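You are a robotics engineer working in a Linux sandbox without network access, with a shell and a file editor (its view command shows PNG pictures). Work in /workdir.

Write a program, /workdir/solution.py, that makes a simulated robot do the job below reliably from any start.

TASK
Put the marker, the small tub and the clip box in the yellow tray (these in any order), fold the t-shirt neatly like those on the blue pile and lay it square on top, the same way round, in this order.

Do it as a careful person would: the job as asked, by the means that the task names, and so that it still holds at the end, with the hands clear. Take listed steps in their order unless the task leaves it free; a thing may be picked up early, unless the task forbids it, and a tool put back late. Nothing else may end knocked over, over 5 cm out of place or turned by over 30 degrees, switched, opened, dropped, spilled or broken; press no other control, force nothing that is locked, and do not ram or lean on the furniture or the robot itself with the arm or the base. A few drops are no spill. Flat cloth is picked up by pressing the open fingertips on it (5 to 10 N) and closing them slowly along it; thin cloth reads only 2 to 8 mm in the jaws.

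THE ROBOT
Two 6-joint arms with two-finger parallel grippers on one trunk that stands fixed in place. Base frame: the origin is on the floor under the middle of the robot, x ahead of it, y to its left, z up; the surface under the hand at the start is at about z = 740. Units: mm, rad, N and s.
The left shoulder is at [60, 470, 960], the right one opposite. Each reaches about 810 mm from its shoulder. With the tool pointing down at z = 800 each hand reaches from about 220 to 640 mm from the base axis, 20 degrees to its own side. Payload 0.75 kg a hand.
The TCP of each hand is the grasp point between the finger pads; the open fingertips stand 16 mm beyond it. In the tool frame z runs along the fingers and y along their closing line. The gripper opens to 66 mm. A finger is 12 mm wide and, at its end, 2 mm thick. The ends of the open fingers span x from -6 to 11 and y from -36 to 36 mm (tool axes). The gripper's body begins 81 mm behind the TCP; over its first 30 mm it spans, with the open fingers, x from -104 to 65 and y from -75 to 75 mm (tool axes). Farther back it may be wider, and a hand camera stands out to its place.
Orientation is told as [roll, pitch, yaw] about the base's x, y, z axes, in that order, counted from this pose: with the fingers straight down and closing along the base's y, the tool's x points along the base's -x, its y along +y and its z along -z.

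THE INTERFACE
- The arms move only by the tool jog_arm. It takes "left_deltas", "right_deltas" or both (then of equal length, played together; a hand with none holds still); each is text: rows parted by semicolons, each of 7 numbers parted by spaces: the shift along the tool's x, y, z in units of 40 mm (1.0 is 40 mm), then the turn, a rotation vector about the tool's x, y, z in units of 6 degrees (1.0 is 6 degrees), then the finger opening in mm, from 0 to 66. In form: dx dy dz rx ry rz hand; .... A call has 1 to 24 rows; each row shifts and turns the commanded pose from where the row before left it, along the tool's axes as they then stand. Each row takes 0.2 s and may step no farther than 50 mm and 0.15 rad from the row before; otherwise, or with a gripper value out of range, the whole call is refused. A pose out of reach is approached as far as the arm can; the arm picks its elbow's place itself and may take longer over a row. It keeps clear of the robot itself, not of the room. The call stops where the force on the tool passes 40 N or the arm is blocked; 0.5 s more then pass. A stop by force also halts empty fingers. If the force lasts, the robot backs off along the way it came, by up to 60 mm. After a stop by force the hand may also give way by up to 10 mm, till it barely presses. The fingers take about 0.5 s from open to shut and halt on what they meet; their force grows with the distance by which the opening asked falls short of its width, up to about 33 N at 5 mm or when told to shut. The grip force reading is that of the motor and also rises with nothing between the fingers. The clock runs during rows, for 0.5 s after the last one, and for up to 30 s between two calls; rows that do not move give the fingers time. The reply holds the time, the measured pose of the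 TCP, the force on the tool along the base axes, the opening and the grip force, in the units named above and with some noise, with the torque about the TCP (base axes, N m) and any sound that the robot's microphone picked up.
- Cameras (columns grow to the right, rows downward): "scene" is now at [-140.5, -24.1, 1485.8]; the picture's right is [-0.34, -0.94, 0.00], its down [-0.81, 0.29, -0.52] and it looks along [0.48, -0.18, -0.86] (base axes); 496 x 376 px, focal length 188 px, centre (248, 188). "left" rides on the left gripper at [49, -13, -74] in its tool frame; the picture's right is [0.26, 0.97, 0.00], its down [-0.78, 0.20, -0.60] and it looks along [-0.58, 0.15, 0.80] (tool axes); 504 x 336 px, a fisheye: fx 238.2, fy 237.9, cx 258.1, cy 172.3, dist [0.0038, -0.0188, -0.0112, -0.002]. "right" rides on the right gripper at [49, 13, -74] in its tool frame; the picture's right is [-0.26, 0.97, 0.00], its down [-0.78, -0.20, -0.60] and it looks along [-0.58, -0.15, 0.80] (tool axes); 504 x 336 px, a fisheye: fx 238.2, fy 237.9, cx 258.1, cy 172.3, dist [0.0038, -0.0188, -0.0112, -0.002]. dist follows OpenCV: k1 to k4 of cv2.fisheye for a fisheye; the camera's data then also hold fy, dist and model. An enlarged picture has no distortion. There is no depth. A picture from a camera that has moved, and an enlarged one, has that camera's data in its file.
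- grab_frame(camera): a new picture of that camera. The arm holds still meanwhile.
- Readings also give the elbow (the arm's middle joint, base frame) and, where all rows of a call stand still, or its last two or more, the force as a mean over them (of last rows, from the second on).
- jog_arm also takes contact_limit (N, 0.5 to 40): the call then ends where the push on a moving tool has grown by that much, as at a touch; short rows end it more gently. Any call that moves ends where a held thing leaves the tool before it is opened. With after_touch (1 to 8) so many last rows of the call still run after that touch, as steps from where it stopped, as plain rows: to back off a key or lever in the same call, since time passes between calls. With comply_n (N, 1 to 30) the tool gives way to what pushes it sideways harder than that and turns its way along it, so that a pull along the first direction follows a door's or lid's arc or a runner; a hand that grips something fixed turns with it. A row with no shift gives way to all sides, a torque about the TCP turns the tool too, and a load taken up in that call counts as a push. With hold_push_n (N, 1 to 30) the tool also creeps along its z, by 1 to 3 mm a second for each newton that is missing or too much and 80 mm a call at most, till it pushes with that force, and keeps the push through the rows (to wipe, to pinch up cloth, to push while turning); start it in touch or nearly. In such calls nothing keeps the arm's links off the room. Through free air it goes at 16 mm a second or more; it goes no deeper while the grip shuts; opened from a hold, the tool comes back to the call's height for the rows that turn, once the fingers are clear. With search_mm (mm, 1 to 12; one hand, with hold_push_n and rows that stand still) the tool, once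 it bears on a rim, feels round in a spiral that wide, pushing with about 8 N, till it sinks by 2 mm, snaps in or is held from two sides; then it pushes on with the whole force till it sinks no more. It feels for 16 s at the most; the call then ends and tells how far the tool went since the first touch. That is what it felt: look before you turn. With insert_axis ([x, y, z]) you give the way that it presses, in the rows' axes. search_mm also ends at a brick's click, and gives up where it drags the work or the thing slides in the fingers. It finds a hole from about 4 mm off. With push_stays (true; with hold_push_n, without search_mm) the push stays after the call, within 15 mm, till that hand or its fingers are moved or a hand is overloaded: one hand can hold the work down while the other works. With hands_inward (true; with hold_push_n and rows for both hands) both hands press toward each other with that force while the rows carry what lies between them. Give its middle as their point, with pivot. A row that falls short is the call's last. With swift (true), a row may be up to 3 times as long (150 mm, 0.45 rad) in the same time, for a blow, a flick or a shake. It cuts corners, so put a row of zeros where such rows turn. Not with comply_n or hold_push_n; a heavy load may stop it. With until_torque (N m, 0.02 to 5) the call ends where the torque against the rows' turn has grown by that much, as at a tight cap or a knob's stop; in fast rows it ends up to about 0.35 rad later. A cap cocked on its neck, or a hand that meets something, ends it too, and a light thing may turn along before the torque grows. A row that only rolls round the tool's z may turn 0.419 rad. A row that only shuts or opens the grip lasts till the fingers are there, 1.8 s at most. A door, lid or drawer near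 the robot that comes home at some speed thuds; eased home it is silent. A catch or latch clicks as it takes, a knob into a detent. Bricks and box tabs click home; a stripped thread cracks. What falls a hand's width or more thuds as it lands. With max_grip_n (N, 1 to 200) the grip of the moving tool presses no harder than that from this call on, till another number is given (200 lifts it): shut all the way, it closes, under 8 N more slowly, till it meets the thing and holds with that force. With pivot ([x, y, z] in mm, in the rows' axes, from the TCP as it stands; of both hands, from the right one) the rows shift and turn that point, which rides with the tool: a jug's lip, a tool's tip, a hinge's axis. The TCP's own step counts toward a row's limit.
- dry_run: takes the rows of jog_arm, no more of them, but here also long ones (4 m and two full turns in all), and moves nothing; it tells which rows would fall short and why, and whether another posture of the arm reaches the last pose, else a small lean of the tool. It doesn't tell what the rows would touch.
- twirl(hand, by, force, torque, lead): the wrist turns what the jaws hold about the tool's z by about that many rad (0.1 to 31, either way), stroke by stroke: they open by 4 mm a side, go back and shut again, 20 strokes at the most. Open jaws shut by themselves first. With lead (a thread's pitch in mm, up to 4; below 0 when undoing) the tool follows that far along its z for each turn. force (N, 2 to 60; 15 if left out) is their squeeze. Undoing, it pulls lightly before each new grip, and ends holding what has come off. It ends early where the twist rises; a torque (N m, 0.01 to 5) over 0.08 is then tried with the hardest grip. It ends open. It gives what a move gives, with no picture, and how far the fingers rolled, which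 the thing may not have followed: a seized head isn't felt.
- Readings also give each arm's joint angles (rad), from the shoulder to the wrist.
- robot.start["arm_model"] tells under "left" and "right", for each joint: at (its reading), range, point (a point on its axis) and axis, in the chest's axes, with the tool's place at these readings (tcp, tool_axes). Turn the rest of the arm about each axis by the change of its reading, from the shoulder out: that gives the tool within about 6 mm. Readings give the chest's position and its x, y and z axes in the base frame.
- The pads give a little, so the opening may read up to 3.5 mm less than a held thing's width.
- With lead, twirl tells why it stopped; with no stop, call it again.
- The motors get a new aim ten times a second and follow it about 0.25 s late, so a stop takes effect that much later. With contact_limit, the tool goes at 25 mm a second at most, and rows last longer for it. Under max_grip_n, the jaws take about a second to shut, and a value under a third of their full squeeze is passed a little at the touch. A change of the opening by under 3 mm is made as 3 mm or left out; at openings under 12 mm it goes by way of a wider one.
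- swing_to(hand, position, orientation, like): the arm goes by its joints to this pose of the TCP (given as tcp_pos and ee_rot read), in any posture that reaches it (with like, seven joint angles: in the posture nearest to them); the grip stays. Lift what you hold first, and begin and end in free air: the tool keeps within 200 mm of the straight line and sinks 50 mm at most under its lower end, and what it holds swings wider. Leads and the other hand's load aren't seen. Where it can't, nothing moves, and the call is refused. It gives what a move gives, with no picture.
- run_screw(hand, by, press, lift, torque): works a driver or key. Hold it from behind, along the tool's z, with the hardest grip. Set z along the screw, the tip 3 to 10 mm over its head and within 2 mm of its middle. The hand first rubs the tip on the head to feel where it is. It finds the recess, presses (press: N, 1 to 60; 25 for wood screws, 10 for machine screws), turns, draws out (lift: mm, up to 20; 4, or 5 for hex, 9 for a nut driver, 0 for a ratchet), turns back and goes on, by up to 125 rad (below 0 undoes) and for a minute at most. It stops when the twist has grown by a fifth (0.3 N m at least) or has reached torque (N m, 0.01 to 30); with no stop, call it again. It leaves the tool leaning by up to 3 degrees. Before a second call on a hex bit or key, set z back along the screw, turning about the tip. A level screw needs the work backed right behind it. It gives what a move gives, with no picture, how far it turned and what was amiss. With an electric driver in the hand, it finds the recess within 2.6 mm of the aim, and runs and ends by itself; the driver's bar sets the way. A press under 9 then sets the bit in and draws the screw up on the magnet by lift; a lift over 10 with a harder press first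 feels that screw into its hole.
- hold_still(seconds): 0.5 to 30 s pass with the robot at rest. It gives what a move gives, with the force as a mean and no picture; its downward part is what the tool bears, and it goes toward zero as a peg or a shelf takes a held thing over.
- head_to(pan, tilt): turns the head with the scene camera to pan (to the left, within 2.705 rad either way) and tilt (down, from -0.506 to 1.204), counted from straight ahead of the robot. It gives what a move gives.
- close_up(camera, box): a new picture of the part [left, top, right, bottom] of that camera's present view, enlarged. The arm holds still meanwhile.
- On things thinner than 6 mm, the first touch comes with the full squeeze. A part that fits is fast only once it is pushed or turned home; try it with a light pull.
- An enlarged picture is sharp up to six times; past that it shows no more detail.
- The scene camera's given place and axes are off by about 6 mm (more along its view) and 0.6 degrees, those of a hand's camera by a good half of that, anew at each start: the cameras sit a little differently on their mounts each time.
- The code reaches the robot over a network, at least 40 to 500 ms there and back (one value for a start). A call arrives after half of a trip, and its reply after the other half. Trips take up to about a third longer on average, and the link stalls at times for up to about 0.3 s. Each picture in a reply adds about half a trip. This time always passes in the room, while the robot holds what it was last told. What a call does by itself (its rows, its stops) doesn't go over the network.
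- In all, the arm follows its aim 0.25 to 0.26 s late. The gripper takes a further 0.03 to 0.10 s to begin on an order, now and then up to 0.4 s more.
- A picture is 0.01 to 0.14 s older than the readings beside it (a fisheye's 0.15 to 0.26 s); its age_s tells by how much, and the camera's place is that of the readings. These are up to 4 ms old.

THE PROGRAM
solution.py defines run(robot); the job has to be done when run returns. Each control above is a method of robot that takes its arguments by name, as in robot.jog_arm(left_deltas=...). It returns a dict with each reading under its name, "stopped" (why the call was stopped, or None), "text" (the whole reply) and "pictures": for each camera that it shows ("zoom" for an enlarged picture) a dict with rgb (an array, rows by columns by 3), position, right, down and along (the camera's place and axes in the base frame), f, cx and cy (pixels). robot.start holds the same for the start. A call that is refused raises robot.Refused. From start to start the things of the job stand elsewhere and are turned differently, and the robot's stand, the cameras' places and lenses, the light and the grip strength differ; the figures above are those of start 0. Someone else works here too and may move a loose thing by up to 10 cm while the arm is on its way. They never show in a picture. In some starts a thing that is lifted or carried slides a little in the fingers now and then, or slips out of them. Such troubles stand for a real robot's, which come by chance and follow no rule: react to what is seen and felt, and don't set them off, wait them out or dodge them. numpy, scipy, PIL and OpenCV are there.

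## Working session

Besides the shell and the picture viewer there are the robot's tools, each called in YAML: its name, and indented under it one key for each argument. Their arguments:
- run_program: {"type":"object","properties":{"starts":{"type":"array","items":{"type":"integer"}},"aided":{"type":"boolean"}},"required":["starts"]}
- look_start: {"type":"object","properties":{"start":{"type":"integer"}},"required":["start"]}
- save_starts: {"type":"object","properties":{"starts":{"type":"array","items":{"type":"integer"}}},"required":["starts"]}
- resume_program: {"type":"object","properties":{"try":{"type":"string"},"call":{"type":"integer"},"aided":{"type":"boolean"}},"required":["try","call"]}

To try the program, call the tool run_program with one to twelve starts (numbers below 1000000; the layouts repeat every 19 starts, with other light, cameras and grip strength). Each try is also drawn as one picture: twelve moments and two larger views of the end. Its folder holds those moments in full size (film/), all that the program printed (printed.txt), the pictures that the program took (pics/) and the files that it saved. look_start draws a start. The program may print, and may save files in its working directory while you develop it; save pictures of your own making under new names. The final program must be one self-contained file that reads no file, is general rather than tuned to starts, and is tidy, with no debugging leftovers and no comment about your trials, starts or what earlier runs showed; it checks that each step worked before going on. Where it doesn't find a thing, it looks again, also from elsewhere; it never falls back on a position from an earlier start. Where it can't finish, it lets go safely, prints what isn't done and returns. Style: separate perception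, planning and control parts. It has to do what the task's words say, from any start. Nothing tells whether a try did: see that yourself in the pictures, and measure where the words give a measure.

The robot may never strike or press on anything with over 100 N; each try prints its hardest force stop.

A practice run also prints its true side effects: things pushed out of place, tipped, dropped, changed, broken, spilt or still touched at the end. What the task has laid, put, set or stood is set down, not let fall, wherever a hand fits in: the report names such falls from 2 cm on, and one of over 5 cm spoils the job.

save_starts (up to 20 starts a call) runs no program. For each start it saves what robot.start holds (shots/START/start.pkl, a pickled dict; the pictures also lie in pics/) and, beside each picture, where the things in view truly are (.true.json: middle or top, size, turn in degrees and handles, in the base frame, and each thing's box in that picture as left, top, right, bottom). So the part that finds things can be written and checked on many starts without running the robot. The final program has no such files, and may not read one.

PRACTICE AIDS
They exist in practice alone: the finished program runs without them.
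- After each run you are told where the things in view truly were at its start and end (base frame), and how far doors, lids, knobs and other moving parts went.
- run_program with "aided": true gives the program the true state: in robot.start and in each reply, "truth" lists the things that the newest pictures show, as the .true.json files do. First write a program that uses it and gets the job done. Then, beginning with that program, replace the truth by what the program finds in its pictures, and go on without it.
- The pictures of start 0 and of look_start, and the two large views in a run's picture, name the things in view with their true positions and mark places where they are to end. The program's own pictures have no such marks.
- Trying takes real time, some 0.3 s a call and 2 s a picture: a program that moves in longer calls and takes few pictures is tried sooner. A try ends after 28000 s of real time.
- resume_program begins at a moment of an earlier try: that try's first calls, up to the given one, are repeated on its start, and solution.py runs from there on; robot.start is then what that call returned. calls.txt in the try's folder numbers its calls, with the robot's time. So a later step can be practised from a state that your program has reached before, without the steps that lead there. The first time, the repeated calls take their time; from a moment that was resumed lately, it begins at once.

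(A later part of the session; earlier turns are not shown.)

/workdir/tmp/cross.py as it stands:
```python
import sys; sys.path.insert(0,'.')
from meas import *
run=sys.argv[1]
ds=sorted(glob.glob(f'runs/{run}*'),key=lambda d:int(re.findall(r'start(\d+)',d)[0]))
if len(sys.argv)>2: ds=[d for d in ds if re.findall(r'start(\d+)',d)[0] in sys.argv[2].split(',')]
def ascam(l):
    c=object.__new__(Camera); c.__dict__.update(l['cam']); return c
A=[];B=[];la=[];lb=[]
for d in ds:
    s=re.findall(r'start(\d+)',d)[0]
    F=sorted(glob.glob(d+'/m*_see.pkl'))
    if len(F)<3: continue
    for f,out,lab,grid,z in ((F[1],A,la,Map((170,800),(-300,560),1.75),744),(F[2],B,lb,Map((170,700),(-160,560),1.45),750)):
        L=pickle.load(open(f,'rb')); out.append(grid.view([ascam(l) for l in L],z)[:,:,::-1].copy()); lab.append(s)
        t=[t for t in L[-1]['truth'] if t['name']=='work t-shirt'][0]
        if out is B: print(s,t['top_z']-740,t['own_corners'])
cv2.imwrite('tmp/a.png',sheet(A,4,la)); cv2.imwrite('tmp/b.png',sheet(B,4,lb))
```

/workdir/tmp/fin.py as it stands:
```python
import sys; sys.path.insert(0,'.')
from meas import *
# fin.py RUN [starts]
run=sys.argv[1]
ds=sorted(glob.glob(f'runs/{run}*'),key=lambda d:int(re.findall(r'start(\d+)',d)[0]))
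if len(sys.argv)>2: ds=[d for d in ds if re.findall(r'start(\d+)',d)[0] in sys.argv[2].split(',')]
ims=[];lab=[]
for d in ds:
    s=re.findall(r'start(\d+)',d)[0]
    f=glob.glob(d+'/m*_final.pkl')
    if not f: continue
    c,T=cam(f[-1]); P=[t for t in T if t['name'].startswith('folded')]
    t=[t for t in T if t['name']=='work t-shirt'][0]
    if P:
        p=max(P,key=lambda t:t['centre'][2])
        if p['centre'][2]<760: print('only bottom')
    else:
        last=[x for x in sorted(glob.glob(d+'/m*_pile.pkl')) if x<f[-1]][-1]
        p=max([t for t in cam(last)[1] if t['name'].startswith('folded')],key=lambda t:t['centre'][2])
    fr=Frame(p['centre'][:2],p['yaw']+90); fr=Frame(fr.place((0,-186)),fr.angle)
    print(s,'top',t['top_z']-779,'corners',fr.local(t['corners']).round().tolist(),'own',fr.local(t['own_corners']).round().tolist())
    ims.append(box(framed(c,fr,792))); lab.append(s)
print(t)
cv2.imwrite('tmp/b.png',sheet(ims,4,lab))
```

```bash
cd /workdir; cat p/b2_cloth.py; cat mock.py fake.py; ls runs
```

```text
# ---------------------------------------------------------------- perception: cloth

def edge_points(*lines):
    """Points along lines of (u, v) corners that run round the cloth with u growing at the collar,
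    and the directions into the cloth."""
    points, inward = [], []
    for line in lines:
        for a, b in zip(np.array(line, float), np.array(line[1:], float)):
            count = max(int(norm(b - a) / 6), 1)
            points += list(a + np.outer(np.arange(count) + 0.5, b - a) / count)
            inward += [unit(vec(a[1] - b[1], b[0] - a[0]))] * count
    return np.array(points), np.array(inward)


SHIRT_LENGTH = 681.0
SHOULDER_LINE = [(0, 23), (45, 17), (77, 0), (86, 17), (170, 48)]
NECK = edge_points([(-u, v) for u, v in SHOULDER_LINE[::-1]], SHOULDER_LINE)
PRINT_LENGTH, PRINT_PLACE, PRINT_SLANT = 143.0, vec(-3.5, 189), 1.6
PILE_HALF, PILE_LENGTH, PILE_HEIGHT = 143.0, 372.0, 39.0
TABLE_MAP = Map((170, TABLE_BACK), (TABLE_RIGHT, TABLE_LEFT + 25), 1.25)


def find_prints(grid, rgb):
    """The frames, with their origin between the collar's tips, of all shirts whose chest print lies flat in view."""
    red, _, blue = channels(rgb)
    cloth = is_blue(rgb)
    if not cloth.any():
        return []
    ink = ndimage.binary_fill_holes(cloth) & ~cloth & (red > 1.3 * np.median(red[cloth]))
    white, orange = ink & (blue > 0.85 * red), ink & (blue < 0.75 * red)
    gap = np.ones((int(11 / grid.step),) * 2)
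    frames = []
    for word in blobs(cv2.morphologyEx(white.astype(np.uint8), cv2.MORPH_CLOSE, gap), 1200 / grid.step ** 2):
        middle, along, length = main_axis(grid.xy[word & white & (red > 0.6 * np.percentile(red[word & white], 90))])
        frame = Frame(middle, along + 90)
        small_print = frame.local(grid.xy[orange])
        small_print = small_print[norm(small_print) < 70]
        if abs(length - PRINT_LENGTH) < 30 and len(small_print):
            frames.append(Frame(middle, wrap(frame.angle + PRINT_SLANT + 180 * (np.median(small_print[:, 1]) < 0))).moved(-PRINT_PLACE))
    return frames


class Cloth:
    """The outline of the largest piece of blue cloth in a view from above."""

    def __init__(self, grid, rgb, ignore=False):
        self.grid = grid
        parts = blobs(is_blue(rgb) & ~np.asarray(ignore), 10000 / grid.step ** 2)
        if not parts:
            raise Failure('the t-shirt is not to be seen')
        self.mask = ndimage.binary_fill_holes(parts[0])
        self.depth = grid.step * (ndimage.distance_transform_edt(self.mask) - ndimage.distance_transform_edt(~self.mask)
                                  - self.mask + 0.5)

    def inside(self, xy):
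        """How far inside the outline the points lie."""
        return self.grid.read(self.depth, np.atleast_2d(xy))

    def fit(self, edge, rough):
        """The frame near the rough one in which the edge lies on the outline, and the share of the edge that does."""
        def frame(values):
            return rough.moved(PRINT_PLACE + values[:2], values[2]).moved(-PRINT_PLACE)

        fit = least_squares(lambda values: np.r_[self.inside(frame(values).place(edge[0])), values * vec(0.7, 0.1, 1.5)],
                            np.zeros(3), loss='cauchy', f_scale=4)
        return frame(fit.x), np.mean(abs(fit.fun[:-3]) < 6)

    def end(self, frame, starts, way):
        """For each start (u, v), how far the cloth goes on from there in the direction way of the frame."""
        steps = np.arange(0.0, 600.0)
        return np.array([steps[np.argmax(self.inside(frame.place(start + np.outer(steps, way))) < 0)] for start in starts])

    def outermost_hold(self, direction, opening):
        """The place farthest out in the direction where both open fingertips stand on the cloth, and the hand's yaw."""
        places = self.grid.xy[(self.depth > 9) & (self.depth < 60) & (self.grid.xy[..., 0] > TABLE_FRONT + 35)]
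        best = (-np.inf,)
        for yaw in direction + np.arange(-90.0, 90.0, 5.0):
            spread = opening / 2 * toward(yaw + 90)
            margin = np.minimum(self.inside(places + spread), self.inside(places - spread))
            merit = places @ toward(direction) + 2 * np.minimum(margin, 11)
            best = max(best, (merit.max(), *places[np.argmax(merit)], yaw))
        return vec(*best[1:3]), best[3]
import sys,os,pickle,json,runpy,numpy as np,glob,cv2
from scipy.spatial.transform import Rotation as Rot
from viz import load
R0=np.diag([-1.,1,-1])
class Refused(Exception): pass
class Mock:
    Refused=Refused
    def __init__(s,st):
        s.start=pickle.load(open(f'/workdir/shots/{st}/start.pkl','rb')); s.truth=json.load(open(f'/workdir/shots/{st}/pics/000_scene.true.json'))['things']; s.start['truth']=s.truth
        s.p={h:np.array(s.start[h+'_tcp_pos']) for h in('left','right')}; s.R={h:Rot.from_euler('xyz',s.start[h+'_ee_rot']).as_matrix()@R0 for h in s.p}; s.w={h:66 for h in s.p}; s.t=0; s.held=0; s.stage='table'
        s.z=[load(f) for f in sorted(glob.glob('/workdir/runs/008_start0/pics/*zoom.png'))]; s.k=0; s.j6={h:None for h in s.p}
    def rep(s):
        r=dict(s.start,stopped=None,t=s.t,pictures={},text='')
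        for h in s.p: r.update({h+'_tcp_pos':list(s.p[h]),h+'_ee_rot':list(Rot.from_matrix(s.R[h]@R0).as_euler('xyz')),h+'_gripper_width':max(s.w[h],s.held),h+'_finger_force':33 if s.w[h]<4 else 0})
        return r
    def jog_arm(s,swift=False,**k):
        for h in s.p:
            if h+'_deltas' not in k: continue
            rows=np.array([[float(x) for x in r.split()] for r in k[h+'_deltas'].split(';')]); assert len(rows)<=24
            worst=(0,); bad=None
            for r in rows:
                m=3 if swift else 1
                assert np.linalg.norm(r[:3])*40<=50*m and np.linalg.norm(r[3:6])*np.radians(6)<=.15*m and 0<=r[6]<=66,r
                s.p[h]=s.p[h]+s.R[h]@r[:3]*40; s.R[h]=s.R[h]@Rot.from_rotvec(r[3:6]*np.radians(6)).as_matrix(); s.w[h]=r[6]
                d=np.linalg.norm(s.p[h]-200*s.R[h][:,2]-[60,470 if h=='left' else -470,960])
                sh=np.array([60,470 if h=='left' else -470,960.]); J=G['joint_axes'](h,s.p[h],s.R[h]); a5=J[4][0]
                j6=np.degrees(np.arctan2(np.cross(a5,s.R[h][:,1])@s.R[h][:,2],a5@s.R[h][:,1]))
                if s.j6[h] is not None: j6=s.j6[h]+(j6-s.j6[h]+180)%360-180
                s.j6[h]=j6; j5=np.degrees(np.arccos(np.clip(J[3][0]@s.R[h][:,2],-1,1))); j4=np.degrees(np.arccos(np.clip(a5@J[1][0],-1,1)))
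                if abs(j6)>168 or j5<12 or j5>124 or j4>100: bad=(round(j4),round(j5),round(j6),s.p[h].round().tolist())
                worst=max(worst,(d,tuple(s.p[h].round().tolist())))
            if bad: print('JOINT',h,bad,'t',round(s.t))
            if worst[0]>603: print('REACH',h,worst[1],round(worst[0]),'t',round(s.t))
        s.t+=.2*len(rows)+.7; return s.rep()
    def swing_to(s,hand,position,orientation,like=None): s.j6[hand]=s.j6[hand] if like else None; s.p[hand]=np.array(position); s.R[hand]=Rot.from_euler('xyz',orientation).as_matrix()@R0; return s.rep()
    def head_to(s,**k): return s.rep()
    def hold_still(s,**k): return s.rep()
    def grab_frame(s,camera): return dict(pictures={camera:load('/workdir/runs/003_start0/pics/010_scene.png') if camera=='scene' else s.start['pictures'][camera]},truth=s.truth)
    def close_up(s,camera,box):
        assert 0<=box[0]<box[2]<=496 and 0<=box[1]<box[3]<=376,box
        s.k+=1; z=s.z[(s.k-1)%4] if s.stage=='table' else s.stage[s.k%len(s.stage)]
        return dict(pictures={'zoom':z},truth=s.truth)
os.makedirs('tmp/mock',exist_ok=True); os.chdir('tmp/mock')
for st in sys.argv[1:]:
    g={'__name__':'sol'}; exec(compile(open('/workdir/solution.py').read(),'/workdir/solution.py','exec'),g); g['Calibration'].solve=lambda *a:True
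    G=g; m=Mock(int(st)); g['M']=m; g['load']=load; exec(open('/workdir/fake.py').read(),g)
    g['run'](m); print(st,'ok',round(m.t))
DRAW=False
_T={t['name']:t for t in M.truth if 'centre' in t}
def _fr(n,d):
    t=_T.get(n); return Frame(t['centre'][:2],wrap(t['yaw']+90,180)) if t else d
ST={TRAY:Frame((360,190),8),TUB:_fr('small tub',Frame((600,300),0)),BOX:_fr('clip box',Frame((600,200),20)),MARKER:_fr('marker',Frame((600,100),70))}
locate=lambda kind,cam:ST[kind]
def around(cls,name,before=None,after=None):
    f=getattr(cls,name)
    def g(s,*a,**k):
        if before: before(s,*a)
        o=f(s,*a,**k)
        if after: after(s,*a)
        return o
    setattr(cls,name,g)
def _put(s,item,*a): ST[item.kind]=Frame(ST[TRAY].place(item.slot),ST[TRAY].angle)
around(Tidying,'put_in',lambda s,item,*a:setattr(M,'held',item.width),_put)
GOAL=[None]
def _sl(s,goal): M.held=2.4; GOAL[0]=goal
def _rel(s):
    if GOAL[0]: ST[TRAY]=GOAL[0]; GOAL[0]=None
around(Tidying,'slide',_sl); around(Tidying,'release',None,_rel)
PL=[Frame((490+145*float(os.environ.get('X',0.5)),-740),float(os.environ.get('A',10)))]
Pile.candidates=lambda s,c:[PL[0]]
around(Pile,'draw',None,lambda s,goal,grips:PL.__setitem__(0,goal.moved((20,10),3) if len(grips)==1 else goal))
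_pp=plan_push
def plan_push(*a):
    path,end=_pp(*a); PL[0]=end; print('push',show(a),'->',show(end),'contact',a[0].local(path[0].origin).round()); return path,end
R='/workdir/runs/019_start7/pics/%03d_zoom.png'
def stage(*k): M.stage=[load(R%i) for i in k]; M.k=1
def _shake(s): M.held=5.5; M.stage=[M.z[2],M.z[1]]; M.k=1
around(Folding,'shake_out',_shake)
around(Folding,'let_go',None,lambda s,*a:stage(*NEXT.pop(0)))
NEXT=[(122,123),(144,),(182,)]
around(Folding,'lay_on_pile',lambda s:stage(144))
002_start1
003_start0
004_start0
005_start0
005_start5
005_start8
006_start0
006_start2
006_start3
006_start4
006_start6
006_start7
007_start0
007_start10
007_start11
007_start12
007_start2
007_start3
007_start4
007_start6
007_start7
007_start9
008_start0
008_start3
008_start5
008_start8
009_start0
009_start2
009_start3
009_start4
009_start6
009_start7
010_start0
010_start2
010_start3
010_start4
010_start6
010_start7
011_start0
011_start2
011_start3
011_start4
011_start6
011_start7
011_start8
011_start9
012_start0
012_start2
012_start3
012_start4
012_start6
012_start7
013_start0
013_start2
013_start3
013_start4
013_start6
013_start7
014_start0
014_start10
014_start11
014_start12
014_start13
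014_start16
014_start2
014_start3
014_start4
014_start6
014_start7
014_start9
015_start0
015_start10
015_start2
015_start6
015_start7
015_start9
016_start0
017_start10
018_start7
019_start0
019_start10
019_start11
019_start12
019_start13
019_start16
019_start2
019_start3
019_start4
019_start6
019_start7
019_start9
020_start0
020_start10
020_start11
020_start12
020_start13
020_start16
020_start2
020_start3
020_start4
020_start6
020_start7
020_start9
021_start0
021_start10
021_start11
021_start12
021_start13
021_start16
021_start2
021_start3
021_start4
021_start6
021_start7
021_start9
```

```bash
cd /workdir; python3 tmp/cross.py 021; cp tmp/b.png tmp/c.png; python3 tmp/fin.py 020
```

```text
0 34.0 [[326.0, -2.0, 742.0], [308.0, 327.0, 742.0], [329.0, 468.0, 753.0], [358.0, -33.0, 741.0]]
2 32.0 [[303.0, 1.0, 742.0], [292.0, 323.0, 742.0], [329.0, 467.0, 754.0], [375.0, -87.0, 765.0]]
3 37.0 [[350.0, -20.0, 742.0], [317.0, 347.0, 742.0], [305.0, 480.0, 759.0], [330.0, -35.0, 748.0]]
4 37.0 [[321.0, -8.0, 742.0], [285.0, 420.0, 742.0], [315.0, 470.0, 751.0], [393.0, -47.0, 741.0]]
6 33.0 [[299.0, 38.0, 741.0], [287.0, 381.0, 742.0], [337.0, 470.0, 756.0], [357.0, -60.0, 744.0]]
7 32.0 [[335.0, 24.0, 742.0], [310.0, 406.0, 742.0], [303.0, 481.0, 752.0], [345.0, -25.0, 741.0]]
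9 33.0 [[322.0, -28.0, 742.0], [282.0, 425.0, 742.0], [339.0, 487.0, 757.0], [367.0, -57.0, 743.0]]
10 48.0 [[326.0, -18.0, 742.0], [281.0, 399.0, 742.0], [303.0, 446.0, 748.0], [352.0, -54.0, 744.0]]
11 40.0 [[322.0, -12.0, 742.0], [408.0, 362.0, 741.0], [319.0, 460.0, 745.0], [361.0, -48.0, 741.0]]
12 33.0 [[329.0, -35.0, 742.0], [293.0, 368.0, 742.0], [324.0, 452.0, 744.0], [357.0, -71.0, 741.0]]
13 33.0 [[305.0, -30.0, 742.0], [281.0, 395.0, 742.0], [328.0, 468.0, 753.0], [358.0, -19.0, 747.0]]
16 41.0 [[340.0, -35.0, 742.0], [283.0, 379.0, 742.0], [336.0, 459.0, 752.0], [350.0, -35.0, 744.0]]
0 top 59.0 corners [[-116.0, 357.0], [-101.0, 42.0], [130.0, 42.0], [120.0, 366.0]] own [[42.0, 66.0], [47.0, 141.0], [25.0, 141.0], [-48.0, 141.0]]
3 top 68.0 corners [[-88.0, 388.0], [-141.0, 49.0], [130.0, 35.0], [130.0, 370.0]] own [[65.0, 86.0], [27.0, 146.0], [51.0, 147.0], [-54.0, 138.0]]
6 top 50.0 corners [[-97.0, 365.0], [-146.0, 41.0], [136.0, 46.0], [125.0, 370.0]] own [[29.0, 101.0], [-24.0, 79.0], [45.0, 128.0], [-40.0, 144.0]]
9 top 49.0 corners [[-97.0, 393.0], [-135.0, 43.0], [144.0, 45.0], [132.0, 370.0]] own [[108.0, 52.0], [50.0, 165.0], [19.0, 127.0], [-58.0, 156.0]]
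11 top 52.0 corners [[-115.0, 396.0], [-124.0, 37.0], [129.0, 45.0], [114.0, 378.0]] own [[69.0, 110.0], [59.0, 212.0], [50.0, 120.0], [127.0, 117.0]]
12 top 61.0 corners [[-97.0, 337.0], [-153.0, 67.0], [182.0, 72.0], [133.0, 373.0]] own [[70.0, 64.0], [-54.0, 42.0], [33.0, 117.0], [81.0, 96.0]]
13 top 70.0 corners [[-115.0, 372.0], [-120.0, 60.0], [152.0, 58.0], [117.0, 373.0]] own [[76.0, 51.0], [-4.0, 119.0], [32.0, 171.0], [93.0, 114.0]]
16 top 45.0 corners [[-123.0, 372.0], [-124.0, 39.0], [131.0, 44.0], [115.0, 376.0]] own [[37.0, 65.0], [-6.0, 90.0], [66.0, 146.0], [-62.0, 154.0]]
{'name': 'work t-shirt', 'centre': [400.0, -146.0, 793.0], 'corners': [[216.0, -228.0, 797.0], [540.0, -304.0, 784.0], [593.0, -54.0, 797.0], [266.0, 5.0, 794.0]], 'top_z': 824.0, 'own_corners': [[551.0, -141.0, 781.0], [517.0, -177.0, 781.0], [479.0, -95.0, 781.0], [442.0, -218.0, 799.0]], 'lies_open': 0.26, 'neck': [583.0, -188.0, 783.0]}
```

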